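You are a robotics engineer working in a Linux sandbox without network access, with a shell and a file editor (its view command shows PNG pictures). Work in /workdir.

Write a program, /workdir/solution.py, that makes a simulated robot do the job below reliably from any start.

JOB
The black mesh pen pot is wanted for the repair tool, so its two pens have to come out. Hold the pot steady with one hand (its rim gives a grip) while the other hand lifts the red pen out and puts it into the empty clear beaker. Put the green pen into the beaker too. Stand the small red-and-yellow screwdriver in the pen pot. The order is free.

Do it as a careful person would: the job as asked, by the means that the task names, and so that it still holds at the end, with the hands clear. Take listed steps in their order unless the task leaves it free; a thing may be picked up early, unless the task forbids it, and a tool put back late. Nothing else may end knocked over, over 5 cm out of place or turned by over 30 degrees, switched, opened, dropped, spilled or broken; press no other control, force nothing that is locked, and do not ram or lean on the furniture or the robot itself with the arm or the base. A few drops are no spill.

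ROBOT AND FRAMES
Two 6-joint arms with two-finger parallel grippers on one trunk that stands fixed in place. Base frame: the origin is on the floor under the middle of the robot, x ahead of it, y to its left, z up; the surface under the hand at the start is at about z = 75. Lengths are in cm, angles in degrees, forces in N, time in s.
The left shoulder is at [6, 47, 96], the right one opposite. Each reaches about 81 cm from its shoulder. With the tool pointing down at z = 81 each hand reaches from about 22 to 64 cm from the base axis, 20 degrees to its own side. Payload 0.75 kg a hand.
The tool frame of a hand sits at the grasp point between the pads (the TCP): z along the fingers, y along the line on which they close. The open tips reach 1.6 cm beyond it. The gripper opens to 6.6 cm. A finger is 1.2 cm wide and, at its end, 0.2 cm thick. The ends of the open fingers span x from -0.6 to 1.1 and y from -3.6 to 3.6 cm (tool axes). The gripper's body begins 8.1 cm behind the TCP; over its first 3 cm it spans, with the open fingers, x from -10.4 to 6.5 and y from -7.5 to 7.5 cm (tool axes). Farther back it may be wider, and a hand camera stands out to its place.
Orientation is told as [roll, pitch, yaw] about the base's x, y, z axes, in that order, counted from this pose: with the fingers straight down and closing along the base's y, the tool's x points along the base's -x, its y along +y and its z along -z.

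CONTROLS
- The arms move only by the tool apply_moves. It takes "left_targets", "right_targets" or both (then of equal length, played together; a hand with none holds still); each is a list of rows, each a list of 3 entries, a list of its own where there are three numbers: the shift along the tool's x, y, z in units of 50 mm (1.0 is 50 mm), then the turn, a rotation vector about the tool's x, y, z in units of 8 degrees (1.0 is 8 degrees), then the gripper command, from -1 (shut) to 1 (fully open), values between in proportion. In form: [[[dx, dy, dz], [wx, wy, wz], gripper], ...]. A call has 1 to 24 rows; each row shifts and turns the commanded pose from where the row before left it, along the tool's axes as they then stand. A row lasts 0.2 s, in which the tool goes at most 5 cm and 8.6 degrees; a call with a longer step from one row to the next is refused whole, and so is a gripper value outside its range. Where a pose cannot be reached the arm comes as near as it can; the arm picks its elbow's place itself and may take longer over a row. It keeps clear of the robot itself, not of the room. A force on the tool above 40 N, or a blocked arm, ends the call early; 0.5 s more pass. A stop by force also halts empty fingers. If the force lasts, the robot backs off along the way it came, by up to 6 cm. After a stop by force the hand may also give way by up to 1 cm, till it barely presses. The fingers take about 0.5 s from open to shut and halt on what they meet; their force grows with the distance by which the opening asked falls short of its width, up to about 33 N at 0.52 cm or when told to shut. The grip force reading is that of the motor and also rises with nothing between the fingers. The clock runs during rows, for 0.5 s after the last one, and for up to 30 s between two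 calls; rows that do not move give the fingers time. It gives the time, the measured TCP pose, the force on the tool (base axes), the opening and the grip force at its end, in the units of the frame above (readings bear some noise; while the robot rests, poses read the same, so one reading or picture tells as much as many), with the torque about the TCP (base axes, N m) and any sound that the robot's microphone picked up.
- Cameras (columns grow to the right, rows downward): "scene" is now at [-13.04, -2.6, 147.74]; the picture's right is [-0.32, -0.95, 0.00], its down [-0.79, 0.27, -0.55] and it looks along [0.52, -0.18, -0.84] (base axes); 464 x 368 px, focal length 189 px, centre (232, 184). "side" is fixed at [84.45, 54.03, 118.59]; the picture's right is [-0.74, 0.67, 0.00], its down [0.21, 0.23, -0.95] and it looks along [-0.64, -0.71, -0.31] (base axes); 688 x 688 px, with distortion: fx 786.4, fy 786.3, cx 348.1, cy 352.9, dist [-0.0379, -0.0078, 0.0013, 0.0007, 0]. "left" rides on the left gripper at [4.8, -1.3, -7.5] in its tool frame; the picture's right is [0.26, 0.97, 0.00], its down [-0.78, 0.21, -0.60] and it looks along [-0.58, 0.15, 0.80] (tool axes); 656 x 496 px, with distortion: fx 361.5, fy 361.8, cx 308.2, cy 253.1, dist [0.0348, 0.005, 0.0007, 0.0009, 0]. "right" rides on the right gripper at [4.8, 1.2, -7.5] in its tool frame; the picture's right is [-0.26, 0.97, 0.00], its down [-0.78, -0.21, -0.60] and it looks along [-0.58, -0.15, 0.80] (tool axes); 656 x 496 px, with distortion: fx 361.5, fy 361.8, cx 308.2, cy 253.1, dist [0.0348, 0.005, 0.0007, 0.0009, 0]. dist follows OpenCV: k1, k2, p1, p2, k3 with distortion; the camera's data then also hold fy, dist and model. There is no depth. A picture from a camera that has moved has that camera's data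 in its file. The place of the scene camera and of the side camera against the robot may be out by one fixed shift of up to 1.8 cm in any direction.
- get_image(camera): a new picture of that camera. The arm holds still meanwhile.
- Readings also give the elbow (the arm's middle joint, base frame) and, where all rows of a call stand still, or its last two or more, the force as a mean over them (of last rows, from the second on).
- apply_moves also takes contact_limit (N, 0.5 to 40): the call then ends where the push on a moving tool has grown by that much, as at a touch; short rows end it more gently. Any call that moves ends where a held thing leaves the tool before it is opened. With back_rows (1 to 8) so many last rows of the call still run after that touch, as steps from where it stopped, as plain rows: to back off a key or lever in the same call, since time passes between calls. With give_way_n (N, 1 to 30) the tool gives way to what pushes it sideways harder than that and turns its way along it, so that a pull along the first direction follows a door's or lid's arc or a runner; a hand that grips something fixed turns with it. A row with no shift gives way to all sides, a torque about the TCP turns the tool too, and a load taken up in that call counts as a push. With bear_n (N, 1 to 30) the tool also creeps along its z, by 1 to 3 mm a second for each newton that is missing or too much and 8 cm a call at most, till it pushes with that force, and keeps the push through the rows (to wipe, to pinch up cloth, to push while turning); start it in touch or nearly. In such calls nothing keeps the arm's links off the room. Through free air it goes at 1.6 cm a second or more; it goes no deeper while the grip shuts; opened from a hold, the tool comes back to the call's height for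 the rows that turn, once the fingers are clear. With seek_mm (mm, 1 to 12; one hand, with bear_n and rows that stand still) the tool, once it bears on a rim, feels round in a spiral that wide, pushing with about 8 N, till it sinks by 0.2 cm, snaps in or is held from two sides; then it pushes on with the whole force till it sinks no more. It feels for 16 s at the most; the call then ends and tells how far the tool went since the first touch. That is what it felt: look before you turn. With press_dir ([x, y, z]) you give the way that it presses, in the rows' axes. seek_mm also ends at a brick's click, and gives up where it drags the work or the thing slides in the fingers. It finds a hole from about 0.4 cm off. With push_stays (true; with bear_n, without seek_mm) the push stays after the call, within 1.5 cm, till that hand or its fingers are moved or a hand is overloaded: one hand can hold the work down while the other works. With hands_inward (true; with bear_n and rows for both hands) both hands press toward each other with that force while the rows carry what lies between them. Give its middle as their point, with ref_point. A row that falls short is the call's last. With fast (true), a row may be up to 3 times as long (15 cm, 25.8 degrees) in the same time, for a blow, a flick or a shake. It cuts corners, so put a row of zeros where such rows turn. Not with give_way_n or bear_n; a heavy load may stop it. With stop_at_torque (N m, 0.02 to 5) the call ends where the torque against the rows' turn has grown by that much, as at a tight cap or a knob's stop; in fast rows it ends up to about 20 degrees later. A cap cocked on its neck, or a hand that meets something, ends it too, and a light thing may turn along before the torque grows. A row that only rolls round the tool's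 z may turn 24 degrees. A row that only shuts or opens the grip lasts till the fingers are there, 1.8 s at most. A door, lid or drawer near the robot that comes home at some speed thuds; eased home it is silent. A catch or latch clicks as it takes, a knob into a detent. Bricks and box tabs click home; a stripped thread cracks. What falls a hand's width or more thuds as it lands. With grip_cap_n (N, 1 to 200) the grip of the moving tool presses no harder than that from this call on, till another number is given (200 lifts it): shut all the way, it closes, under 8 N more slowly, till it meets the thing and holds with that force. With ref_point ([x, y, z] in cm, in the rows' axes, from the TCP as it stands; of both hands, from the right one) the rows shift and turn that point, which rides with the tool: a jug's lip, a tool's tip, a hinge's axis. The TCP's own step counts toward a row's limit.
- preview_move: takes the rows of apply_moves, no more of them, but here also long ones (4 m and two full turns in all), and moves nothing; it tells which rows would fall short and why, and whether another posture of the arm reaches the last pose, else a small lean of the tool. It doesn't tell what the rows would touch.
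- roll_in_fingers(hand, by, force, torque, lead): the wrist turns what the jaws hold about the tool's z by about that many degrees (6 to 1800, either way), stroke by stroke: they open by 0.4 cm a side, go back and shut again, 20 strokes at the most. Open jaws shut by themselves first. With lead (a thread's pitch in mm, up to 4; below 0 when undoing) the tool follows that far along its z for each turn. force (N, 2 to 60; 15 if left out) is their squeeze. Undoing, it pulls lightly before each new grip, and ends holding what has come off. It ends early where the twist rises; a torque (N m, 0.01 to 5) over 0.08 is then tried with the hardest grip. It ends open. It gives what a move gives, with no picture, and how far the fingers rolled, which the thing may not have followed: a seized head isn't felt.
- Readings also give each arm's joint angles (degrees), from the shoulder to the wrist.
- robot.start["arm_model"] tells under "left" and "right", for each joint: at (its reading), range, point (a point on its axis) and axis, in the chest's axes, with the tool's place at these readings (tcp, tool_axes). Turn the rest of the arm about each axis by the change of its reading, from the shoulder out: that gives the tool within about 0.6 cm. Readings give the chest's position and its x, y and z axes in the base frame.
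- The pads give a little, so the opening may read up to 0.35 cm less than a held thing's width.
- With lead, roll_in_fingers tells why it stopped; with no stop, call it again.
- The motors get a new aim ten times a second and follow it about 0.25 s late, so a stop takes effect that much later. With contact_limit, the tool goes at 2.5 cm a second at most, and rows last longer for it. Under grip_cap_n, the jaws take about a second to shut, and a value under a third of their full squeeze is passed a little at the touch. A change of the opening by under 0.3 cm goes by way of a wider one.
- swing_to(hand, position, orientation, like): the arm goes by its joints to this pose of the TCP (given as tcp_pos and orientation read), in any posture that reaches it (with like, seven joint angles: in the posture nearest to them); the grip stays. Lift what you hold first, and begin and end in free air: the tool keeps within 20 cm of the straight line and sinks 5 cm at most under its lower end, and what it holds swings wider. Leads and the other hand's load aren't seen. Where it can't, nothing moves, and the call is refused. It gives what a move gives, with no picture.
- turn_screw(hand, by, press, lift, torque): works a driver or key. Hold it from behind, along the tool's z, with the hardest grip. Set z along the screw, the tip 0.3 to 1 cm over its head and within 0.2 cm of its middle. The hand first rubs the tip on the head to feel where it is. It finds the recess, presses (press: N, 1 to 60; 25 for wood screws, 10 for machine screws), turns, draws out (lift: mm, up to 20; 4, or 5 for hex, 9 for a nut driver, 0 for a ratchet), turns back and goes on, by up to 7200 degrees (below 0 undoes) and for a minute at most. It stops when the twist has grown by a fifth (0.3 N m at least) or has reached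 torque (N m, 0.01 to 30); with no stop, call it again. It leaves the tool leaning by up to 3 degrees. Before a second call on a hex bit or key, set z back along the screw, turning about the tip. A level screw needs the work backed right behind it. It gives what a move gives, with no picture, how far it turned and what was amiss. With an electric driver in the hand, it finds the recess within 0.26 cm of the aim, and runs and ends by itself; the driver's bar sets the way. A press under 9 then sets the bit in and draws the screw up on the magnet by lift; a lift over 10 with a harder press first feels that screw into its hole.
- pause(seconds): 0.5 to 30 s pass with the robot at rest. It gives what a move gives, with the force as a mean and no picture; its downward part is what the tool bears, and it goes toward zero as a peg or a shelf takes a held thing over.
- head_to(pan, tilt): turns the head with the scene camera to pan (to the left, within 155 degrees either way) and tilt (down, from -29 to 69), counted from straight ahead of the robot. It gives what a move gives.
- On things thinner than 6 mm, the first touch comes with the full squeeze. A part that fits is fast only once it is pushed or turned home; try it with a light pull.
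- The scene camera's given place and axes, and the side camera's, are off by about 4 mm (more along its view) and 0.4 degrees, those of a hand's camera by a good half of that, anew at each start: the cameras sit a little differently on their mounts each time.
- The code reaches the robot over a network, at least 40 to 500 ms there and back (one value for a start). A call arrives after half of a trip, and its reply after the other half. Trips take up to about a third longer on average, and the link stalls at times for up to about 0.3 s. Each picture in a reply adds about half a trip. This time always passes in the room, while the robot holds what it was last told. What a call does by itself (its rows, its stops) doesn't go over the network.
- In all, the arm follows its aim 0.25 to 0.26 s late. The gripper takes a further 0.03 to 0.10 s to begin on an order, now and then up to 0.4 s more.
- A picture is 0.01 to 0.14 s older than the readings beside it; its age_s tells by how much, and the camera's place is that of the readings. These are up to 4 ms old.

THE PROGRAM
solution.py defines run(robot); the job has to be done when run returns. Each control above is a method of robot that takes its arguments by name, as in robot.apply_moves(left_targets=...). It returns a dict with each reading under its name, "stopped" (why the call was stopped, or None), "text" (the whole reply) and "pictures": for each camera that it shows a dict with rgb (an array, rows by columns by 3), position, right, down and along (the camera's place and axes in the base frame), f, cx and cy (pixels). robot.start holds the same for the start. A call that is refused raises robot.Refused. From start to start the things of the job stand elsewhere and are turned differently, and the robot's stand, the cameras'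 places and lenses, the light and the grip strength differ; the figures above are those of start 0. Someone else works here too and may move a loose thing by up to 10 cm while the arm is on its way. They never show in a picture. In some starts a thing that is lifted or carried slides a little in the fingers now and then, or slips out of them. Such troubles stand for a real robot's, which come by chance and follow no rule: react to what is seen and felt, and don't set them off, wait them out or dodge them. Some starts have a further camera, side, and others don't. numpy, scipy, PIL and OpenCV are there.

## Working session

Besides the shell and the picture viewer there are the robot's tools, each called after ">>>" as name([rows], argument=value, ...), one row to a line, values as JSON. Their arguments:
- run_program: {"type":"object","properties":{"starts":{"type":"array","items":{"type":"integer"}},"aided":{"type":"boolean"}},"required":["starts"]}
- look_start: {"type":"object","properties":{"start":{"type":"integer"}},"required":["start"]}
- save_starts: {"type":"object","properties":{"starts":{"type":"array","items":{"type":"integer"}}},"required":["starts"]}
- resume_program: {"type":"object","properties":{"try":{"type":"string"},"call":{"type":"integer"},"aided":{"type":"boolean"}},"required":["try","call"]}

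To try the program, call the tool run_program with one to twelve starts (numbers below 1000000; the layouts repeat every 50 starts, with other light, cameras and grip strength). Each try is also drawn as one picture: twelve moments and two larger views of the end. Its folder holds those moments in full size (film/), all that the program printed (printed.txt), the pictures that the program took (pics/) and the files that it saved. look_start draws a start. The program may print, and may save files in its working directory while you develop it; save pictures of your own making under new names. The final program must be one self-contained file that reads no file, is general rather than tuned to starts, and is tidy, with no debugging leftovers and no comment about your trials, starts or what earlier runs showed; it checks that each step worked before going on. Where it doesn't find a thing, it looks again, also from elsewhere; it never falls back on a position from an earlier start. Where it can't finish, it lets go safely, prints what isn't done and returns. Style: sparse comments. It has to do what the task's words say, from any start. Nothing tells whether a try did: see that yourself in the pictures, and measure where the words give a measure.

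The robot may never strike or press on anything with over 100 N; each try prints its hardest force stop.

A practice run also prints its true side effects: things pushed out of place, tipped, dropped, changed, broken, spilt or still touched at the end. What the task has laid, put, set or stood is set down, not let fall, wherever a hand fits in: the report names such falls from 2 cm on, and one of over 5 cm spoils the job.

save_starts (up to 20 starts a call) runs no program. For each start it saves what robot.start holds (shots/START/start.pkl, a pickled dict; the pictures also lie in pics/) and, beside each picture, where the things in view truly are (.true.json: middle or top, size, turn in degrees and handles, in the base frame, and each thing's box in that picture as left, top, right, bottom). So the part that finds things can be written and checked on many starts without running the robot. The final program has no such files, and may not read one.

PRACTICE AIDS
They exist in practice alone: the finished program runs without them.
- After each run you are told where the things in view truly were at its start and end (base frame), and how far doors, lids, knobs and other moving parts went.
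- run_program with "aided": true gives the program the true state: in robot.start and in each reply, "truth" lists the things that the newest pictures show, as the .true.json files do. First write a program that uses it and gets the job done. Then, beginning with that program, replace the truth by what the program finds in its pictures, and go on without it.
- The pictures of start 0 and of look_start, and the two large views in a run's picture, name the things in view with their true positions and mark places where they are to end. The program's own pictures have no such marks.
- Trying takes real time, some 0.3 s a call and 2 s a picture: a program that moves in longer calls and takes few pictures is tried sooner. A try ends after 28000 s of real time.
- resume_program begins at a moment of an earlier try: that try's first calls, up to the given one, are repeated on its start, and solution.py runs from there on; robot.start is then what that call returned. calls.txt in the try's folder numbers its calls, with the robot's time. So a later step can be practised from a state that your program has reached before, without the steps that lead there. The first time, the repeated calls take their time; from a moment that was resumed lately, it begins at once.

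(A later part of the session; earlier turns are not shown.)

>>> run_program(starts=[240,254,200,211,217,222,228,233,236,239,245,262], aided=false)

```text
start 240: the program ran to its end; ended at 469 s after 209 calls; force stops 0; side effects: none; picture: runs/044_start240/film.png
truly, at the start (base frame, cm): pen pot middle [24.2, -3.1, 79.9], turned -145.0 degrees; pen middle [23.1, -2.8, 81.4], turned -144.0 degrees; beaker top [28.5, 13.2, 75.4], turned 27.0 degrees; pen middle [24.2, -4.3, 81.4], turned -148.0 degrees; red screwdriver middle [58.1, -7.2, 75.7], turned -151.0 degrees; lab beaker middle [28.3, 13.1, 79.7], turned 27.0 degrees; pair of tweezers middle [48.2, -14.9, 75.5], turned -134.0 degrees; tweezer leg middle [47.8, -16.1, 75.5], turned to -0.0 degrees (shut 0.0, open 4.0); thumb stick middle [47.6, 3.0, 78.2], turned to -0.0 degrees (shut 0.0, open 20.0); ribbon cable middle [50.4, 0.7, 77.7], turned to 0.1 degrees (shut 0.0, open 50.0); worn battery pack middle [46.8, 0.6, 75.3], turned -34.0 degrees; ribbon loop middle [52.1, -0.3, 78.1], turned to -0.0 degrees (shut 0.0, open 50.0); swivel cap middle [52.9, -10.1, 75.8], turned to -0.0 degrees (shut 0.0, open 360.0); flex contact pad middle [54.6, -2.6, 78.3], turned to 1.5 degrees (shut 0.0, open 50.0); thumb stick middle [53.7, 6.1, 78.3], turned to -0.0 degrees (shut 0.0, open 20.0); opened gamepad middle [51.6, 3.4, 76.6], turned -90.0 degrees
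truly, at the end (base frame, cm): pen pot middle [24.2, -3.4, 79.9], turned -147.0 degrees; pen middle [30.3, 12.8, 82.2], turned -11.0 degrees; beaker top [28.5, 13.2, 75.4], turned 27.0 degrees; pen middle [28.1, 11.5, 82.1], turned -68.0 degrees; red screwdriver middle [24.7, -4.0, 79.9], turned 164.0 degrees; pen pot top [24.2, -3.4, 75.4], turned -147.0 degrees; cordless soldering iron middle [47.8, 46.7, 76.2], turned -90.0 degrees; green circuit board middle [54.2, 41.0, 75.6], turned -90.0 degrees; lab beaker middle [28.3, 13.1, 79.7], turned 27.0 degrees; soldering tray middle [51.5, 46.0, 75.7], turned -90.0 degrees; red circuit board middle [46.5, -52.0, 75.3], turned -90.0 degrees; tweezer leg middle [47.8, -16.1, 75.5], turned to -0.0 degrees (shut 0.0, open 4.0); pair of tweezers middle [48.2, -14.9, 75.5], turned -134.0 degrees; test key middle [63.7, -42.4, 76.8], slid to -0.0 (shut 0.0, open 0.2)
truly, parts that move: tweezer leg turns from 0 (shut) to 4 (open) degrees: -0 at the start, -0 to -0 on the way, -0 at the end; thumb stick turns from 0 (shut) to 20 (open) degrees: -0 at the start, -0 to -0 on the way, -0 at the end; ribbon cable turns from 0 (shut) to 50 (open) degrees: 0.1 at the start, 0.1 to 0.1 on the way, 0.1 at the end; ribbon loop turns from 0 (shut) to 50 (open) degrees: -0 at the start, -0 to -0 on the way, -0 at the end; swivel cap turns from 0 (shut) to 360 (open) degrees: -0 at the start, -0.6 to 4.6 on the way, 4.6 at the end; flex contact pad turns from 0 (shut) to 50 (open) degrees: 1.5 at the start, 1.5 to 1.5 on the way, 1.5 at the end; thumb stick turns from 0 (shut) to 20 (open) degrees: -0 at the start, -0 to -0 on the way, -0 at the end; flex tail turns from 0 (shut) to 50 (open) degrees: -0 at the start, -0 to -0 on the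 way, -0 at the end
Setback: the fingers missed the red pen.
Setback: the pen pot is not under the hand.
Done: both pens are in the beaker and the screwdriver stands in the pen pot.

start 254: the program ran to its end; ended at 337 s after 161 calls; force stops 0; side effects: none; picture: runs/044_start254/film.png
truly, at the start (base frame, cm): pen pot middle [26.8, -6.3, 79.9], turned -83.0 degrees; pen middle [26.1, -7.1, 81.4], turned -82.0 degrees; beaker top [30.6, 15.4, 75.4], turned -26.0 degrees; pen middle [27.9, -6.9, 81.4], turned -86.0 degrees; red screwdriver middle [53.1, -12.2, 75.7], turned -151.0 degrees; pen pot top [26.8, -6.3, 75.4], turned -83.0 degrees; lab beaker middle [30.4, 15.5, 79.7], turned -26.0 degrees; pair of tweezers middle [43.2, -19.9, 75.5], turned -134.0 degrees; thumb stick middle [42.6, -2.0, 78.2], turned to -0.0 degrees (shut 0.0, open 20.0); tweezer leg middle [42.8, -21.1, 75.5], turned to -0.0 degrees (shut 0.0, open 4.0); ribbon cable middle [45.4, -4.3, 77.7], turned to 0.1 degrees (shut 0.0, open 50.0); ribbon loop middle [47.1, -5.3, 78.1], turned to -0.0 degrees (shut 0.0, open 50.0); flex contact pad middle [49.6, -7.6, 78.3], turned to 1.5 degrees (shut 0.0, open 50.0); worn battery pack middle [41.8, -4.4, 75.3], turned -34.0 degrees; thumb stick middle [48.7, 1.1, 78.3], turned to -0.0 degrees (shut 0.0, open 20.0); swivel cap middle [47.9, -15.1, 75.8], turned to -0.0 degrees (shut 0.0, open 360.0)
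truly, at the end (base frame, cm): pen pot middle [27.1, -6.5, 79.9], turned -81.0 degrees; pen middle [30.6, 13.9, 81.8], turned -71.0 degrees; beaker top [30.6, 15.4, 75.4], turned -26.0 degrees; pen middle [30.8, 15.2, 81.9], turned -99.0 degrees; red screwdriver middle [27.3, -7.2, 79.9], turned 118.0 degrees; pen pot top [27.1, -6.5, 75.4], turned -81.0 degrees; iron's power key middle [42.8, 41.6, 77.2], slid to -0.0 (shut 0.0, open 0.2); cordless soldering iron middle [42.8, 41.7, 76.2], turned -90.0 degrees; soldering tray middle [46.5, 41.0, 75.7], turned -90.0 degrees; green circuit board middle [49.2, 36.0, 75.6], turned -90.0 degrees; tweezer leg middle [42.8, -21.1, 75.5], turned to -0.0 degrees (shut 0.0, open 4.0); pair of tweezers middle [43.2, -19.9, 75.5], turned -134.0 degrees; lab beaker middle [30.4, 15.5, 79.7], turned -26.0 degrees; inner frame middle [49.3, -19.3, 75.7], turned -123.0 degrees; test key middle [58.7, -47.4, 76.8], slid to -0.0 (shut 0.0, open 0.2); red circuit board middle [41.5, -57.0, 75.3], turned -90.0 degrees
truly, parts that move: thumb stick turns from 0 (shut) to 20 (open) degrees: -0 at the start, -0 to -0 on the way, -0 at the end; tweezer leg turns from 0 (shut) to 4 (open) degrees: -0 at the start, -0 to -0 on the way, -0 at the end; ribbon cable turns from 0 (shut) to 50 (open) degrees: 0.1 at the start, 0.1 to 0.1 on the way, 0.1 at the end; ribbon loop turns from 0 (shut) to 50 (open) degrees: -0 at the start, -0 to -0 on the way, -0 at the end; flex contact pad turns from 0 (shut) to 50 (open) degrees: 1.5 at the start, 1.5 to 1.5 on the way, 1.5 at the end; thumb stick turns from 0 (shut) to 20 (open) degrees: -0 at the start, -0 to -0 on the way, -0 at the end; swivel cap turns from 0 (shut) to 360 (open) degrees: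 -0 at the start, -0 to 1.4 on the way, 1 at the end; flex tail turns from 0 (shut) to 50 (open) degrees: -0 at the start, -0 to -0 on the way, -0 at the end
Setback: the fingers missed the green pen.
Done: both pens are in the beaker and the screwdriver stands in the pen pot.

start 200: the program ran to its end; ended at 383 s after 173 calls; force stops 0; side effects: none; picture: runs/044_start200/film.png
truly, at the start (base frame, cm): pen pot middle [23.3, -1.8, 79.9], turned 169.0 degrees; pen middle [22.7, -0.8, 81.4], turned 169.0 degrees; beaker top [33.5, 9.8, 75.4], turned 55.0 degrees; pen middle [22.4, -2.6, 81.4], turned 166.0 degrees; red screwdriver middle [53.1, -12.2, 75.7], turned -151.0 degrees; pen pot top [23.3, -1.8, 75.4], turned 169.0 degrees; lab beaker middle [33.4, 9.6, 79.7], turned 55.0 degrees; thumb stick middle [42.6, -2.0, 78.2], turned to -0.0 degrees (shut 0.0, open 20.0); thumb stick middle [48.7, 1.1, 78.3], turned to -0.0 degrees (shut 0.0, open 20.0); ribbon cable middle [45.4, -4.3, 77.7], turned to 0.1 degrees (shut 0.0, open 50.0); opened gamepad middle [46.6, -1.7, 76.6], turned -90.0 degrees; ribbon loop middle [47.1, -5.3, 78.1], turned to -0.0 degrees (shut 0.0, open 50.0); worn battery pack middle [41.8, -4.4, 75.3], turned -34.0 degrees; flex tail middle [52.3, -2.4, 78.4], turned to -0.0 degrees (shut 0.0, open 50.0); key board middle [50.6, -4.1, 77.2], turned -90.0 degrees; flex contact pad middle [49.6, -7.7, 78.3], turned to 1.5 degrees (shut 0.0, open 50.0)
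truly, at the end (base frame, cm): pen pot middle [23.3, -1.5, 79.9], turned 169.0 degrees; pen middle [31.9, 9.1, 82.0], turned -154.0 degrees; beaker top [33.5, 9.8, 75.4], turned 55.0 degrees; pen middle [33.7, 8.8, 81.5], turned -104.0 degrees; red screwdriver middle [23.8, -1.9, 79.9], turned 118.0 degrees; pen pot top [23.3, -1.5, 75.4], turned 169.0 degrees; cordless soldering iron middle [42.8, 41.7, 76.2], turned -90.0 degrees; soldering tray middle [46.5, 41.0, 75.7], turned -90.0 degrees; green circuit board middle [49.2, 36.0, 75.6], turned -90.0 degrees; tweezer leg middle [42.8, -21.1, 75.5], turned to -0.0 degrees (shut 0.0, open 4.0); pair of tweezers middle [43.2, -19.9, 75.5], turned -134.0 degrees; inner frame middle [49.3, -19.3, 75.7], turned -123.0 degrees; lab beaker middle [33.4, 9.6, 79.7], turned 55.0 degrees; test key middle [58.7, -47.4, 76.8], slid to -0.0 (shut 0.0, open 0.2); red circuit board middle [41.5, -57.0, 75.3], turned -90.0 degrees; blue circuit board middle [58.5, 39.0, 75.3], turned -90.0 degrees
truly, parts that move: thumb stick turns from 0 (shut) to 20 (open) degrees: -0 at the start, -0 to -0 on the way, -0 at the end; thumb stick turns from 0 (shut) to 20 (open) degrees: -0 at the start, -0 to -0 on the way, -0 at the end; ribbon cable turns from 0 (shut) to 50 (open) degrees: 0.1 at the start, 0.1 to 0.1 on the way, 0.1 at the end; ribbon loop turns from 0 (shut) to 50 (open) degrees: -0 at the start, -0 to -0 on the way, -0 at the end; flex tail turns from 0 (shut) to 50 (open) degrees: -0 at the start, -0 to -0 on the way, -0 at the end; flex contact pad turns from 0 (shut) to 50 (open) degrees: 1.5 at the start, 1.5 to 1.5 on the way, 1.5 at the end; tweezer leg turns from 0 (shut) to 4 (open) degrees: -0 at the start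, -0 to -0 on the way, -0 at the end; test key slides from 0 (shut) to 2 (open) mm: -0 at the start, -0 to -0 on the way, -0 at the end
Setback: the pen pot is not under the hand.
Done: both pens are in the beaker and the screwdriver stands in the pen pot.

start 211: the program ran to its end; ended at 362 s after 153 calls; force stops 0; side effects: rubber dome tipped; trigger right was pushed out of place; picture: runs/044_start211/film.png
truly, at the start (base frame, cm): pen pot middle [25.4, 3.3, 79.9], turned 118.0 degrees; pen middle [25.8, 4.3, 81.4], turned 118.0 degrees; beaker top [32.3, 24.1, 75.4], turned 70.0 degrees; pen middle [24.2, 3.4, 81.4], turned 115.0 degrees; red screwdriver middle [53.1, -7.2, 75.7], turned -151.0 degrees; pen pot top [25.4, 3.3, 75.4], turned 118.0 degrees; thumb stick middle [42.6, 3.0, 78.2], turned to -0.0 degrees (shut 0.0, open 20.0); ribbon cable middle [45.4, 0.7, 77.7], turned to 0.1 degrees (shut 0.0, open 50.0); ribbon loop middle [47.1, -0.3, 78.1], turned to -0.0 degrees (shut 0.0, open 50.0); flex contact pad middle [49.6, -2.7, 78.3], turned to 1.5 degrees (shut 0.0, open 50.0); worn battery pack middle [41.8, 0.6, 75.3], turned -34.0 degrees; pair of tweezers middle [43.2, -14.9, 75.5], turned -134.0 degrees; tweezer leg middle [42.8, -16.1, 75.5], turned to -0.0 degrees (shut 0.0, open 4.0); swivel cap middle [47.9, -10.1, 75.8], turned to -0.0 degrees (shut 0.0, open 360.0); thumb stick middle [48.7, 6.1, 78.3], turned to -0.0 degrees (shut 0.0, open 20.0); opened gamepad middle [46.6, 3.3, 76.6], turned -90.0 degrees
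truly, at the end (base frame, cm): pen pot middle [25.2, 3.3, 79.9], turned 117.0 degrees; pen middle [32.6, 22.8, 81.6], turned -128.0 degrees; beaker top [32.3, 24.1, 75.4], turned 70.0 degrees; pen middle [31.0, 25.8, 82.3], turned 129.0 degrees; red screwdriver middle [25.8, 3.3, 79.8], turned -179.0 degrees; pen pot top [25.2, 3.3, 75.4], turned 117.0 degrees; lab beaker middle [32.2, 23.9, 79.7], turned 70.0 degrees; green circuit board middle [49.2, 41.0, 75.6], turned -90.0 degrees; cordless soldering iron middle [42.8, 46.7, 76.2], turned -90.0 degrees; soldering tray middle [46.5, 46.0, 75.7], turned -90.0 degrees; red circuit board middle [41.5, -52.0, 75.3], turned -90.0 degrees; tweezer leg middle [42.8, -16.1, 75.5], turned to -0.0 degrees (shut 0.0, open 4.0); pair of tweezers middle [43.2, -14.9, 75.5], turned -134.0 degrees; test key middle [58.7, -42.4, 76.8], slid to -0.0 (shut 0.0, open 0.2); blue circuit board middle [58.5, 44.0, 75.3], turned -90.0 degrees; inner frame middle [49.3, -14.3, 75.7], turned -123.0 degrees
truly, parts that move: thumb stick turns from 0 (shut) to 20 (open) degrees: -0 at the start, -0 to -0 on the way, -0 at the end; ribbon cable turns from 0 (shut) to 50 (open) degrees: 0.1 at the start, 0.1 to 0.1 on the way, 0.1 at the end; ribbon loop turns from 0 (shut) to 50 (open) degrees: -0 at the start, -0 to -0 on the way, -0 at the end; flex contact pad turns from 0 (shut) to 50 (open) degrees: 1.5 at the start, 1.5 to 1.5 on the way, 1.5 at the end; tweezer leg turns from 0 (shut) to 4 (open) degrees: -0 at the start, -0 to -0 on the way, -0 at the end; swivel cap turns from 0 (shut) to 360 (open) degrees: -0 at the start, -0 to 2.3 on the way, 2.2 at the end; thumb stick turns from 0 (shut) to 20 (open) degrees: -0 at the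 start, -0 to -0 on the way, -0 at the end; test key slides from 0 (shut) to 2 (open) mm: -0 at the start, -0 to -0 on the way, -0 at the end
Done: both pens are in the beaker and the screwdriver stands in the pen pot.

start 217: the program ran to its end; ended at 375 s after 174 calls; force stops 0; side effects: none; picture: runs/044_start217/film.png
truly, at the start (base frame, cm): pen pot middle [27.3, -14.7, 79.9], turned -160.0 degrees; pen middle [26.3, -14.2, 81.4], turned -160.0 degrees; beaker top [28.0, -2.5, 75.4], turned 37.0 degrees; pen middle [27.0, -15.9, 81.4], turned -163.0 degrees; red screwdriver middle [53.1, -17.2, 75.7], turned -151.0 degrees; pen pot top [27.3, -14.7, 75.4], turned -160.0 degrees; lab beaker middle [27.9, -2.6, 79.7], turned 37.0 degrees; thumb stick middle [42.6, -7.0, 78.2], turned to -0.0 degrees (shut 0.0, open 20.0); thumb stick middle [48.7, -3.9, 78.3], turned to -0.0 degrees (shut 0.0, open 20.0); ribbon cable middle [45.4, -9.3, 77.7], turned to 0.1 degrees (shut 0.0, open 50.0); worn battery pack middle [41.8, -9.4, 75.3], turned -34.0 degrees; opened gamepad middle [46.6, -6.7, 76.6], turned -90.0 degrees; ribbon loop middle [47.1, -10.3, 78.1], turned to -0.0 degrees (shut 0.0, open 50.0); flex tail middle [52.3, -7.4, 78.4], turned to -0.0 degrees (shut 0.0, open 50.0); flex contact pad middle [49.6, -12.7, 78.3], turned to 1.5 degrees (shut 0.0, open 50.0); key board middle [50.6, -9.1, 77.2], turned -90.0 degrees
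truly, at the end (base frame, cm): pen pot middle [27.4, -14.7, 79.9], turned -161.0 degrees; pen middle [27.3, -1.9, 81.6], turned 166.0 degrees; beaker top [28.0, -2.5, 75.4], turned 37.0 degrees; pen middle [26.3, -3.0, 82.1], turned 147.0 degrees; red screwdriver middle [27.3, -13.8, 80.3], turned 131.0 degrees; pen pot top [27.4, -14.7, 75.4], turned -161.0 degrees; cordless soldering iron middle [42.8, 36.7, 76.2], turned -90.0 degrees; swivel cap middle [25.6, -11.8, 85.6], turned to 0.0 degrees (shut 0.0, open 360.0); tweezer leg middle [42.8, -26.1, 75.5], turned to -0.0 degrees (shut 0.0, open 4.0); pair of tweezers middle [43.2, -24.9, 75.5], turned -134.0 degrees; soldering tray middle [46.5, 36.0, 75.7], turned -90.0 degrees; green circuit board middle [49.2, 31.0, 75.6], turned -90.0 degrees; inner frame middle [49.3, -24.3, 75.7], turned -123.0 degrees; flex contact pad middle [49.6, -12.7, 78.3], turned to 1.5 degrees (shut 0.0, open 50.0); solder reel middle [57.9, 42.2, 76.2], turned -130.0 degrees; ribbon loop middle [47.1, -10.3, 78.1], turned to -0.0 degrees (shut 0.0, open 50.0)
truly, parts that move: thumb stick turns from 0 (shut) to 20 (open) degrees: -0 at the start, -0 to -0 on the way, -0 at the end; thumb stick turns from 0 (shut) to 20 (open) degrees: -0 at the start, -0 to -0 on the way, -0 at the end; ribbon cable turns from 0 (shut) to 50 (open) degrees: 0.1 at the start, 0.1 to 0.1 on the way, 0.1 at the end; ribbon loop turns from 0 (shut) to 50 (open) degrees: -0 at the start, -0 to -0 on the way, -0 at the end; flex tail turns from 0 (shut) to 50 (open) degrees: -0 at the start, -0 to -0 on the way, -0 at the end; flex contact pad turns from 0 (shut) to 50 (open) degrees: 1.5 at the start, 1.5 to 1.5 on the way, 1.5 at the end; tweezer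 leg turns from 0 (shut) to 4 (open) degrees: -0 at the start, -0 to -0 on the way, -0 at the end; swivel cap turns from 0 (shut) to 360 (open) degrees: -0 at the start, -0 to -0 on the way, 0 at the end
Setback: something is in the way of the left hand.
Setback: the pen pot is not under the hand.
Done: both pens are in the beaker and the screwdriver stands in the pen pot.

start 222: the program ran to its end; ended at 369 s after 164 calls; force stops 0; side effects: none; picture: runs/044_start222/film.png
truly, at the start (base frame, cm): pen pot middle [35.3, -3.3, 79.9], turned -65.0 degrees; pen middle [34.9, -4.3, 81.4], turned -64.0 degrees; beaker top [35.1, 24.6, 75.4], turned -8.0 degrees; pen middle [36.5, -3.5, 81.4], turned -68.0 degrees; red screwdriver middle [58.1, -12.2, 75.7], turned -151.0 degrees; pen pot top [35.3, -3.3, 75.4], turned -65.0 degrees; lab beaker middle [34.9, 24.6, 79.7], turned -8.0 degrees; pair of tweezers middle [48.2, -19.9, 75.5], turned -134.0 degrees; thumb stick middle [47.6, -2.0, 78.2], turned to -0.0 degrees (shut 0.0, open 20.0); tweezer leg middle [47.8, -21.1, 75.5], turned to -0.0 degrees (shut 0.0, open 4.0); ribbon cable middle [50.4, -4.3, 77.7], turned to 0.1 degrees (shut 0.0, open 50.0); worn battery pack middle [46.8, -4.4, 75.3], turned -34.0 degrees; ribbon loop middle [52.1, -5.3, 78.1], turned to -0.0 degrees (shut 0.0, open 50.0); thumb stick middle [53.7, 1.1, 78.3], turned to -0.0 degrees (shut 0.0, open 20.0); flex contact pad middle [54.6, -7.6, 78.3], turned to 1.5 degrees (shut 0.0, open 50.0); swivel cap middle [52.9, -15.1, 75.8], turned to -0.0 degrees (shut 0.0, open 360.0)
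truly, at the end (base frame, cm): pen pot middle [35.4, -3.6, 79.9], turned -62.0 degrees; pen middle [36.7, 24.4, 82.0], turned 14.0 degrees; beaker top [35.1, 24.6, 75.4], turned -8.0 degrees; pen middle [35.5, 23.6, 81.6], turned -25.0 degrees; red screwdriver middle [35.1, -3.1, 80.2], turned 111.0 degrees; pen pot top [35.4, -3.6, 75.4], turned -62.0 degrees; lab beaker middle [34.9, 24.6, 79.7], turned -8.0 degrees; iron's power key middle [47.8, 41.6, 77.2], slid to -0.0 (shut 0.0, open 0.2); cordless soldering iron middle [47.8, 41.7, 76.2], turned -90.0 degrees; soldering tray middle [51.5, 41.0, 75.7], turned -90.0 degrees; green circuit board middle [54.2, 36.0, 75.6], turned -90.0 degrees; tweezer leg middle [47.8, -21.1, 75.5], turned to -0.0 degrees (shut 0.0, open 4.0); pair of tweezers middle [48.2, -19.9, 75.5], turned -134.0 degrees; inner frame middle [54.3, -19.3, 75.7], turned -123.0 degrees; red circuit board middle [46.5, -57.0, 75.3], turned -90.0 degrees; swivel cap middle [34.1, -0.6, 85.4], turned to 0.1 degrees (shut 0.0, open 360.0)
truly, parts that move: thumb stick turns from 0 (shut) to 20 (open) degrees: -0 at the start, -0 to -0 on the way, -0 at the end; tweezer leg turns from 0 (shut) to 4 (open) degrees: -0 at the start, -0 to -0 on the way, -0 at the end; ribbon cable turns from 0 (shut) to 50 (open) degrees: 0.1 at the start, 0.1 to 0.1 on the way, 0.1 at the end; ribbon loop turns from 0 (shut) to 50 (open) degrees: -0 at the start, -0 to -0 on the way, -0 at the end; thumb stick turns from 0 (shut) to 20 (open) degrees: -0 at the start, -0 to -0 on the way, -0 at the end; flex contact pad turns from 0 (shut) to 50 (open) degrees: 1.5 at the start, 1.5 to 1.5 on the way, 1.5 at the end; swivel cap turns from 0 (shut) to 360 (open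) degrees: -0 at the start, -0.4 to 0.1 on the way, 0.1 at the end; flex tail turns from 0 (shut) to 50 (open) degrees: -0 at the start, -0 to -0 on the way, -0 at the end
Setback: something is in the way of the left hand.
Done: both pens are in the beaker and the screwdriver stands in the pen pot.

start 228: the program ran to its end; ended at 1018 s after 406 calls; force stops 0; side effects: none; picture: runs/044_start228/film.png
truly, at the start (base frame, cm): pen pot middle [36.5, -15.5, 79.9], turned -113.0 degrees; pen middle [35.4, -15.9, 81.4], turned -112.0 degrees; beaker top [26.4, 18.4, 75.4], turned 174.0 degrees; pen middle [37.1, -16.5, 81.4], turned -116.0 degrees; red screwdriver middle [58.1, -12.2, 75.7], turned -151.0 degrees; pen pot top [36.5, -15.5, 75.4], turned -113.0 degrees; thumb stick middle [47.6, -2.0, 78.2], turned to -0.0 degrees (shut 0.0, open 20.0); lab beaker middle [26.6, 18.4, 79.7], turned 174.0 degrees; ribbon cable middle [50.4, -4.3, 77.7], turned to 0.1 degrees (shut 0.0, open 50.0); worn battery pack middle [46.8, -4.4, 75.3], turned -34.0 degrees; thumb stick middle [53.7, 1.1, 78.3], turned to -0.0 degrees (shut 0.0, open 20.0); ribbon loop middle [52.1, -5.3, 78.1], turned to -0.0 degrees (shut 0.0, open 50.0); opened gamepad middle [51.6, -1.7, 76.6], turned -90.0 degrees; flex contact pad middle [54.6, -7.7, 78.3], turned to 1.5 degrees (shut 0.0, open 50.0); flex tail middle [57.3, -2.4, 78.4], turned to -0.0 degrees (shut 0.0, open 50.0); key board middle [55.6, -4.1, 77.2], turned -90.0 degrees
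truly, at the end (base frame, cm): pen pot middle [36.4, -14.3, 79.9], turned -114.0 degrees; pen middle [25.2, 18.3, 81.7], turned -123.0 degrees; beaker top [26.4, 18.4, 75.4], turned 174.0 degrees; pen middle [25.8, 16.8, 82.0], turned -136.0 degrees; red screwdriver middle [36.9, -14.1, 79.8], turned -174.0 degrees; pen pot top [36.4, -14.3, 75.4], turned -114.0 degrees; swivel cap middle [33.6, -14.4, 84.7], turned to -0.5 degrees (shut 0.0, open 360.0); cordless soldering iron middle [47.8, 41.7, 76.2], turned -90.0 degrees; lab beaker middle [26.6, 18.4, 79.7], turned 174.0 degrees; soldering tray middle [51.5, 41.0, 75.7], turned -90.0 degrees; green circuit board middle [54.2, 36.0, 75.6], turned -90.0 degrees; tweezer leg middle [47.8, -21.1, 75.5], turned to -0.0 degrees (shut 0.0, open 4.0); pair of tweezers middle [48.2, -19.9, 75.5], turned -134.0 degrees; inner frame middle [54.3, -19.3, 75.7], turned -123.0 degrees; red circuit board middle [46.5, -57.0, 75.3], turned -90.0 degrees
truly, parts that move: thumb stick turns from 0 (shut) to 20 (open) degrees: -0 at the start, -0 to -0 on the way, -0 at the end; ribbon cable turns from 0 (shut) to 50 (open) degrees: 0.1 at the start, 0.1 to 0.1 on the way, 0.1 at the end; thumb stick turns from 0 (shut) to 20 (open) degrees: -0 at the start, -0 to -0 on the way, -0 at the end; ribbon loop turns from 0 (shut) to 50 (open) degrees: -0 at the start, -0 to -0 on the way, -0 at the end; flex contact pad turns from 0 (shut) to 50 (open) degrees: 1.5 at the start, 1.5 to 1.5 on the way, 1.5 at the end; flex tail turns from 0 (shut) to 50 (open) degrees: -0 at the start, -0 to -0 on the way, -0 at the end; tweezer leg turns from 0 (shut) to 4 (open) degrees: -0 at the start, -0 to -0 on the way, -0 at the end; iron's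 power key slides from 0 (shut) to 2 (open) mm: -0 at the start, -0 to -0 on the way, -0 at the end
Setback: the green pen came along with the red pen.
Setback: the green pen is not where it was.
Setback: the green pen came along with the red pen.
Setback: the fingers missed the red pen.
Setback: the red pen is not where it was.
Setback: no free pose to take the red pen.
Setback: something is in the way of the right hand.
Setback: no free pose over the beaker.
Done: both pens are in the beaker and the screwdriver stands in the pen pot.

start 233: the program ran to its end; ended at 377 s after 162 calls; force stops 0; side effects: none; picture: runs/044_start233/film.png
truly, at the start (base frame, cm): pen pot middle [32.1, -7.3, 79.9], turned -112.0 degrees; pen middle [31.0, -7.7, 81.4], turned -111.0 degrees; beaker top [32.6, 12.1, 75.4], turned 149.0 degrees; pen middle [32.8, -8.3, 81.4], turned -115.0 degrees; red screwdriver middle [63.1, -12.2, 75.7], turned -151.0 degrees; pen pot top [32.1, -7.3, 75.4], turned -112.0 degrees; lab beaker middle [32.8, 12.0, 79.7], turned 149.0 degrees; thumb stick middle [52.6, -2.0, 78.2], turned to -0.0 degrees (shut 0.0, open 20.0); worn battery pack middle [51.8, -4.5, 75.3], turned -34.0 degrees; thumb stick middle [58.7, 1.1, 78.3], turned to -0.0 degrees (shut 0.0, open 20.0); ribbon cable middle [55.4, -4.3, 77.7], turned to 0.1 degrees (shut 0.0, open 50.0); opened gamepad middle [56.6, -1.7, 76.6], turned -90.0 degrees; pair of tweezers middle [53.2, -19.9, 75.5], turned -134.0 degrees; tweezer leg middle [52.8, -21.1, 75.5], turned to -0.0 degrees (shut 0.0, open 4.0); ribbon loop middle [57.1, -5.3, 78.1], turned to -0.0 degrees (shut 0.0, open 50.0); flex tail middle [62.3, -2.4, 78.4], turned to -0.0 degrees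 (shut 0.0, open 50.0)
truly, at the end (base frame, cm): pen pot middle [32.6, -7.3, 79.9], turned -116.0 degrees; pen middle [32.1, 11.3, 81.5], turned -169.0 degrees; beaker top [32.9, 12.1, 75.4], turned 148.0 degrees; pen middle [31.2, 12.5, 82.1], turned -158.0 degrees; red screwdriver middle [33.2, -7.3, 79.9], turned 160.0 degrees; pen pot top [32.6, -7.3, 75.4], turned -116.0 degrees; cordless soldering iron middle [52.8, 41.7, 76.2], turned -90.0 degrees; swivel cap middle [30.0, -6.3, 84.7], turned to 1.3 degrees (shut 0.0, open 360.0); lab beaker middle [33.0, 12.0, 79.7], turned 148.0 degrees; pair of tweezers middle [53.2, -19.9, 75.5], turned -134.0 degrees; tweezer leg middle [52.8, -21.1, 75.5], turned to -0.0 degrees (shut 0.0, open 4.0); soldering tray middle [56.5, 41.0, 75.7], turned -90.0 degrees; green circuit board middle [59.2, 36.0, 75.6], turned -90.0 degrees
truly, parts that move: thumb stick turns from 0 (shut) to 20 (open) degrees: -0 at the start, -0 to -0 on the way, -0 at the end; thumb stick turns from 0 (shut) to 20 (open) degrees: -0 at the start, -0 to -0 on the way, -0 at the end; ribbon cable turns from 0 (shut) to 50 (open) degrees: 0.1 at the start, 0.1 to 0.1 on the way, 0.1 at the end; tweezer leg turns from 0 (shut) to 4 (open) degrees: -0 at the start, -0 to -0 on the way, -0 at the end; ribbon loop turns from 0 (shut) to 50 (open) degrees: -0 at the start, -0 to -0 on the way, -0 at the end; flex tail turns from 0 (shut) to 50 (open) degrees: -0 at the start, -0 to -0 on the way, -0 at the end; flex contact pad turns from 0 (shut) to 50 (open) degrees: 1.5 at the start, 1.5 to 1.5 on the way, 1.5 at the end; thumb stick turns from 0 (shut) to 20 (open) degrees: -0 at the start, -0 to -0 on the way, -0 at the end
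Done: both pens are in the beaker and the screwdriver stands in the pen pot.

start 236: the program ran to its end; ended at 488 s after 185 calls; force stops 0; side effects: none; picture: runs/044_start236/film.png
truly, at the start (base frame, cm): pen pot middle [24.2, -16.3, 79.9], turned -163.0 degrees; pen middle [23.2, -15.7, 81.4], turned -163.0 degrees; beaker top [23.4, 8.6, 75.4], turned -2.0 degrees; pen middle [23.8, -17.5, 81.4], turned -166.0 degrees; red screwdriver middle [53.1, -12.2, 75.7], turned -151.0 degrees; pen pot top [24.2, -16.3, 75.4], turned -163.0 degrees; thumb stick middle [42.6, -2.0, 78.2], turned to -0.0 degrees (shut 0.0, open 20.0); lab beaker middle [23.2, 8.6, 79.7], turned -2.0 degrees; thumb stick middle [48.7, 1.1, 78.3], turned to -0.0 degrees (shut 0.0, open 20.0); ribbon cable middle [45.4, -4.3, 77.7], turned to 0.1 degrees (shut 0.0, open 50.0); ribbon loop middle [47.1, -5.3, 78.1], turned to -0.0 degrees (shut 0.0, open 50.0); opened gamepad middle [46.6, -1.7, 76.6], turned -90.0 degrees; worn battery pack middle [41.8, -4.4, 75.3], turned -34.0 degrees; flex tail middle [52.3, -2.4, 78.4], turned to -0.0 degrees (shut 0.0, open 50.0); flex contact pad middle [49.6, -7.7, 78.3], turned to 1.5 degrees (shut 0.0, open 50.0); key board middle [50.6, -4.1, 77.2], turned -90.0 degrees
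truly, at the end (base frame, cm): pen pot middle [24.0, -16.6, 79.9], turned -160.0 degrees; pen middle [22.2, 9.1, 81.4], turned -167.0 degrees; beaker top [23.4, 8.6, 75.4], turned -2.0 degrees; pen middle [21.8, 7.7, 82.1], turned 171.0 degrees; red screwdriver middle [24.6, -16.9, 79.9], turned 164.0 degrees; pen pot top [24.0, -16.6, 75.4], turned -160.0 degrees; iron's power key middle [42.8, 41.6, 77.2], slid to -0.0 (shut 0.0, open 0.2); swivel cap middle [21.4, -16.0, 84.8], turned to 1.2 degrees (shut 0.0, open 360.0); cordless soldering iron middle [42.8, 41.7, 76.2], turned -90.0 degrees; soldering tray middle [46.5, 41.0, 75.7], turned -90.0 degrees; green circuit board middle [49.2, 36.0, 75.6], turned -90.0 degrees; tweezer leg middle [42.8, -21.1, 75.5], turned to -0.0 degrees (shut 0.0, open 4.0); pair of tweezers middle [43.2, -19.9, 75.5], turned -134.0 degrees; inner frame middle [49.3, -19.3, 75.7], turned -123.0 degrees; test key middle [58.7, -47.4, 76.8], slid to -0.0 (shut 0.0, open 0.2); red circuit board middle [41.5, -57.0, 75.3], turned -90.0 degrees
truly, parts that move: thumb stick turns from 0 (shut) to 20 (open) degrees: -0 at the start, -0 to -0 on the way, -0 at the end; thumb stick turns from 0 (shut) to 20 (open) degrees: -0 at the start, -0 to -0 on the way, -0 at the end; ribbon cable turns from 0 (shut) to 50 (open) degrees: 0.1 at the start, 0.1 to 0.1 on the way, 0.1 at the end; ribbon loop turns from 0 (shut) to 50 (open) degrees: -0 at the start, -0 to -0 on the way, -0 at the end; flex tail turns from 0 (shut) to 50 (open) degrees: -0 at the start, -0 to -0 on the way, -0 at the end; flex contact pad turns from 0 (shut) to 50 (open) degrees: 1.5 at the start, 1.5 to 1.5 on the way, 1.5 at the end; tweezer leg turns from 0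 (shut) to 4 (open) degrees: -0 at the start, -0 to -0 on the way, -0 at the end; iron's power key slides from 0 (shut) to 2 (open) mm: -0 at the start, -0 to -0 on the way, -0 at the end
Setback: the pot's rim is not in sight.
Setback: the red pen is not where it was.
Setback: the pen pot is not under the hand.
Done: both pens are in the beaker and the screwdriver stands in the pen pot.

start 239: the program ran to its end; ended at 326 s after 164 calls; force stops 0; side effects: none; picture: runs/044_start239/film.png
truly, at the start (base frame, cm): pen pot middle [31.0, -18.4, 79.9], turned -11.0 degrees; pen middle [31.6, -19.4, 81.4], turned -10.0 degrees; beaker top [26.2, 20.8, 75.4], turned -94.0 degrees; pen middle [31.9, -17.6, 81.4], turned -14.0 degrees; red screwdriver middle [53.1, -12.2, 75.7], turned -151.0 degrees; pen pot top [31.0, -18.4, 75.4], turned -11.0 degrees; thumb stick middle [42.6, -2.0, 78.2], turned to -0.0 degrees (shut 0.0, open 20.0); ribbon cable middle [45.4, -4.3, 77.7], turned to 0.1 degrees (shut 0.0, open 50.0); thumb stick middle [48.7, 1.1, 78.3], turned to -0.0 degrees (shut 0.0, open 20.0); ribbon loop middle [47.1, -5.3, 78.1], turned to -0.0 degrees (shut 0.0, open 50.0); opened gamepad middle [46.6, -1.7, 76.6], turned -90.0 degrees; worn battery pack middle [41.8, -4.4, 75.3], turned -34.0 degrees; flex tail middle [52.3, -2.4, 78.4], turned to -0.0 degrees (shut 0.0, open 50.0); flex contact pad middle [49.6, -7.7, 78.3], turned to 1.5 degrees (shut 0.0, open 50.0); key board middle [50.6, -4.1, 77.2], turned -90.0 degrees; lab beaker middle [26.2, 21.0, 79.7], turned -94.0 degrees
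truly, at the end (base frame, cm): pen pot middle [31.4, -18.6, 79.9], turned -21.0 degrees; pen middle [26.5, 19.9, 81.5], turned -88.0 degrees; beaker top [26.1, 20.7, 75.4], turned -95.0 degrees; pen middle [25.3, 19.1, 82.1], turned -74.0 degrees; red screwdriver middle [31.8, -19.1, 79.9], turned 144.0 degrees; pen pot top [31.4, -18.6, 75.4], turned -21.0 degrees; swivel cap middle [29.1, -17.2, 84.8], turned to 1.6 degrees (shut 0.0, open 360.0); iron's power key middle [42.8, 41.6, 77.2], slid to -0.0 (shut 0.0, open 0.2); cordless soldering iron middle [42.8, 41.7, 76.2], turned -90.0 degrees; lab beaker middle [26.2, 20.9, 79.7], turned -95.0 degrees; soldering tray middle [46.5, 41.0, 75.7], turned -90.0 degrees; green circuit board middle [49.2, 36.0, 75.6], turned -90.0 degrees; tweezer leg middle [42.8, -21.1, 75.5], turned to -0.0 degrees (shut 0.0, open 4.0); pair of tweezers middle [43.2, -19.9, 75.5], turned -134.0 degrees; inner frame middle [49.3, -19.3, 75.7], turned -123.0 degrees; blue circuit board middle [58.5, 39.0, 75.3], turned -90.0 degrees
truly, parts that move: thumb stick turns from 0 (shut) to 20 (open) degrees: -0 at the start, -0 to -0 on the way, -0 at the end; ribbon cable turns from 0 (shut) to 50 (open) degrees: 0.1 at the start, 0.1 to 0.1 on the way, 0.1 at the end; thumb stick turns from 0 (shut) to 20 (open) degrees: -0 at the start, -0 to -0 on the way, -0 at the end; ribbon loop turns from 0 (shut) to 50 (open) degrees: -0 at the start, -0 to -0 on the way, -0 at the end; flex tail turns from 0 (shut) to 50 (open) degrees: -0 at the start, -0 to -0 on the way, -0 at the end; flex contact pad turns from 0 (shut) to 50 (open) degrees: 1.5 at the start, 1.5 to 1.5 on the way, 1.5 at the end; tweezer leg turns from 0 (shut) to 4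 (open) degrees: -0 at the start, -0 to -0 on the way, -0 at the end; iron's power key slides from 0 (shut) to 2 (open) mm: -0 at the start, -0 to -0 on the way, -0 at the end
Setback: the beaker is not under the hand.
Done: both pens are in the beaker and the screwdriver stands in the pen pot.

start 245: the program ran to its end; ended at 335 s after 160 calls; force stops 0; side effects: none; picture: runs/044_start245/film.png
truly, at the start (base frame, cm): pen pot middle [26.8, -4.1, 79.9], turned -10.0 degrees; pen middle [27.4, -5.1, 81.4], turned -10.0 degrees; beaker top [35.0, 6.9, 75.4], turned -175.0 degrees; pen middle [27.7, -3.3, 81.4], turned -14.0 degrees; red screwdriver middle [58.1, -17.2, 75.7], turned -151.0 degrees; pen pot top [26.8, -4.1, 75.4], turned -10.0 degrees; lab beaker middle [35.2, 6.9, 79.7], turned -175.0 degrees; pair of tweezers middle [48.2, -24.9, 75.5], turned -134.0 degrees; tweezer leg middle [47.8, -26.1, 75.5], turned to -0.0 degrees (shut 0.0, open 4.0); thumb stick middle [47.6, -7.0, 78.2], turned to -0.0 degrees (shut 0.0, open 20.0); ribbon cable middle [50.4, -9.3, 77.7], turned to 0.1 degrees (shut 0.0, open 50.0); ribbon loop middle [52.1, -10.3, 78.1], turned to -0.0 degrees (shut 0.0, open 50.0); swivel cap middle [52.9, -20.1, 75.8], turned to -0.0 degrees (shut 0.0, open 360.0); flex contact pad middle [54.6, -12.6, 78.3], turned to 1.5 degrees (shut 0.0, open 50.0); worn battery pack middle [46.8, -9.4, 75.3], turned -34.0 degrees; inner frame middle [54.3, -24.3, 75.7], turned -123.0 degrees
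truly, at the end (base frame, cm): pen pot middle [27.1, -4.5, 79.9], turned -15.0 degrees; pen middle [35.5, 6.1, 81.5], turned -94.0 degrees; beaker top [35.1, 7.1, 75.4], turned -176.0 degrees; pen middle [34.5, 5.7, 81.9], turned -91.0 degrees; red screwdriver middle [27.6, -4.2, 79.8], turned 173.0 degrees; pen pot top [27.1, -4.5, 75.4], turned -15.0 degrees; iron's power key middle [47.8, 36.6, 77.2], slid to -0.0 (shut 0.0, open 0.2); cordless soldering iron middle [47.8, 36.7, 76.2], turned -90.0 degrees; pair of tweezers middle [48.2, -24.9, 75.5], turned -134.0 degrees; tweezer leg middle [47.8, -26.1, 75.5], turned to -0.0 degrees (shut 0.0, open 4.0); soldering tray middle [51.5, 36.0, 75.7], turned -90.0 degrees; green circuit board middle [54.2, 31.0, 75.6], turned -90.0 degrees; inner frame middle [54.3, -24.3, 75.7], turned -123.0 degrees; swivel cap middle [24.4, -3.9, 84.8], turned to -0.2 degrees (shut 0.0, open 360.0); flex contact pad middle [54.6, -12.6, 78.3], turned to 1.5 degrees (shut 0.0, open 50.0); lab beaker middle [35.3, 7.1, 79.7], turned -176.0 degrees
truly, parts that move: tweezer leg turns from 0 (shut) to 4 (open) degrees: -0 at the start, -0 to -0 on the way, -0 at the end; thumb stick turns from 0 (shut) to 20 (open) degrees: -0 at the start, -0 to -0 on the way, -0 at the end; ribbon cable turns from 0 (shut) to 50 (open) degrees: 0.1 at the start, 0.1 to 0.1 on the way, 0.1 at the end; ribbon loop turns from 0 (shut) to 50 (open) degrees: -0 at the start, -0 to -0 on the way, -0 at the end; swivel cap turns from 0 (shut) to 360 (open) degrees: -0 at the start, -0.4 to -0 on the way, -0.2 at the end; flex contact pad turns from 0 (shut) to 50 (open) degrees: 1.5 at the start, 1.5 to 1.5 on the way, 1.5 at the end; thumb stick turns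 from 0 (shut) to 20 (open) degrees: -0 at the start, -0 to -0 on the way, -0 at the end; thumb stick turns from 0 (shut) to 20 (open) degrees: -0 at the start, -0 to -0 on the way, -0 at the end
Setback: the red pen has turned in the fingers.
Done: both pens are in the beaker and the screwdriver stands in the pen pot.

start 262: the program ran to its end; ended at 416 s after 203 calls; force stops 0; side effects: trigger right tipped; trigger right was pushed out of place; picture: runs/044_start262/film.png
truly, at the start (base frame, cm): pen pot middle [27.0, -9.1, 79.9], turned 134.0 degrees; pen middle [27.1, -8.0, 81.4], turned 135.0 degrees; beaker top [31.7, 8.0, 75.4], turned -55.0 degrees; pen middle [25.8, -9.3, 81.4], turned 131.0 degrees; red screwdriver middle [53.1, -12.2, 75.7], turned -151.0 degrees; pen pot top [27.0, -9.1, 75.4], turned 134.0 degrees; lab beaker middle [31.6, 8.1, 79.7], turned -55.0 degrees; tweezer leg middle [42.8, -21.1, 75.5], turned to -0.0 degrees (shut 0.0, open 4.0); pair of tweezers middle [43.2, -19.9, 75.5], turned -134.0 degrees; thumb stick middle [42.6, -2.0, 78.2], turned to -0.0 degrees (shut 0.0, open 20.0); inner frame middle [49.3, -19.3, 75.7], turned -123.0 degrees; swivel cap middle [47.9, -15.1, 75.8], turned to -0.0 degrees (shut 0.0, open 360.0); ribbon cable middle [45.4, -4.3, 77.7], turned to 0.1 degrees (shut 0.0, open 50.0); thumb stick middle [48.7, 1.1, 78.3], turned to -0.0 degrees (shut 0.0, open 20.0); worn battery pack middle [41.8, -4.4, 75.3], turned -34.0 degrees; opened gamepad middle [46.6, -1.7, 76.6], turned -90.0 degrees
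truly, at the end (base frame, cm): pen pot middle [26.9, -8.9, 79.9], turned 134.0 degrees; pen middle [30.8, 8.3, 81.6], turned -171.0 degrees; beaker top [31.7, 8.0, 75.4], turned -55.0 degrees; pen middle [32.7, 8.4, 81.7], turned 76.0 degrees; red screwdriver middle [26.5, -9.0, 80.2], turned 156.0 degrees; pen pot top [26.9, -8.9, 75.4], turned 134.0 degrees; cordless soldering iron middle [42.8, 41.7, 76.2], turned -90.0 degrees; soldering tray middle [46.5, 41.0, 75.7], turned -90.0 degrees; green circuit board middle [49.2, 36.0, 75.6], turned -90.0 degrees; tweezer leg middle [42.7, -21.0, 75.5], turned to -0.0 degrees (shut 0.0, open 4.0); pair of tweezers middle [43.1, -19.8, 75.5], turned -133.0 degrees; swivel cap middle [23.9, -7.9, 85.4], turned to 12.7 degrees (shut 0.0, open 360.0); inner frame middle [49.3, -19.4, 75.7], turned -123.0 degrees; test key middle [58.7, -47.4, 76.8], slid to -0.0 (shut 0.0, open 0.2); red circuit board middle [41.5, -57.0, 75.3], turned -90.0 degrees; blue circuit board middle [58.5, 39.0, 75.3], turned -90.0 degrees
truly, parts that move: tweezer leg turns from 0 (shut) to 4 (open) degrees: -0 at the start, -0 to -0 on the way, -0 at the end; thumb stick turns from 0 (shut) to 20 (open) degrees: -0 at the start, -0 to -0 on the way, -0 at the end; swivel cap turns from 0 (shut) to 360 (open) degrees: -0 at the start, -0 to 12.7 on the way, 12.7 at the end; ribbon cable turns from 0 (shut) to 50 (open) degrees: 0.1 at the start, 0.1 to 0.1 on the way, 0.1 at the end; thumb stick turns from 0 (shut) to 20 (open) degrees: -0 at the start, -0 to -0 on the way, -0 at the end; ribbon loop turns from 0 (shut) to 50 (open) degrees: -0 at the start, -0 to -0 on the way, -0 at the end; flex tail turns from 0 (shut) to 50 (open) degrees: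 -0 at the start, -0 to -0 on the way, -0 at the end; flex contact pad turns from 0 (shut) to 50 (open) degrees: 1.5 at the start, 1.5 to 1.5 on the way, 1.5 at the end
Setback: the right arm stopped: stopped in row 7 (right hand): the held thing left the tool; the commanded pose is now the measured one.
Setback: the screwdriver is not in the fingers.
Done: both pens are in the beaker and the screwdriver stands in the pen pot.
```

```bash
cd /workdir && ls && ls runs 2>/dev/null | tail -30 && ls dev
```

```text
dev
pics
runs
shots
solution.py
src
start0
039_start129
039_start74
040_start40
040_start41
040_start42
040_start43
040_start44
040_start45
040_start46
040_start47
040_start48
040_start49
041_start40
043_start135
043_start19
043_start21
043_start38
043_start40
044_start200
044_start211
044_start217
044_start222
044_start228
044_start233
044_start236
044_start239
044_start240
044_start245
044_start254
044_start262
__pycache__
all.sh
build.py
chi.py
collect.py
data.py
dims.py
e1.py
ed.py
final_a.py
final_b.py
fing.py
fr2.py
fric.py
geo.py
heaves.py
k0.py
lastlook.py
lib0.py
m1.png
m2.png
m3.png
map.pkl
mapb.py
mont.py
moved.py
ovl.py
picof.py
pnp.py
prof.py
prof2.py
rp.py
rtouch.py
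sol_dev.py
sol_pic.py
sumr.py
t1.py
t2.py
t3.py
t_depth.py
t_lean.py
t_onset.py
tcal.py
tcol.py
th2.py
th3.py
th4.py
th5.py
thard.py
theld.py
thold.py
tly.py
tly2.py
tplan.py
trod.py
truth.py
tsd.py
tsh.py
tshape.py
tstand.py
wrap.py
x_ease.py
x_ease2.py
x_ease3.py
x_margin.py
x_touch.py
```

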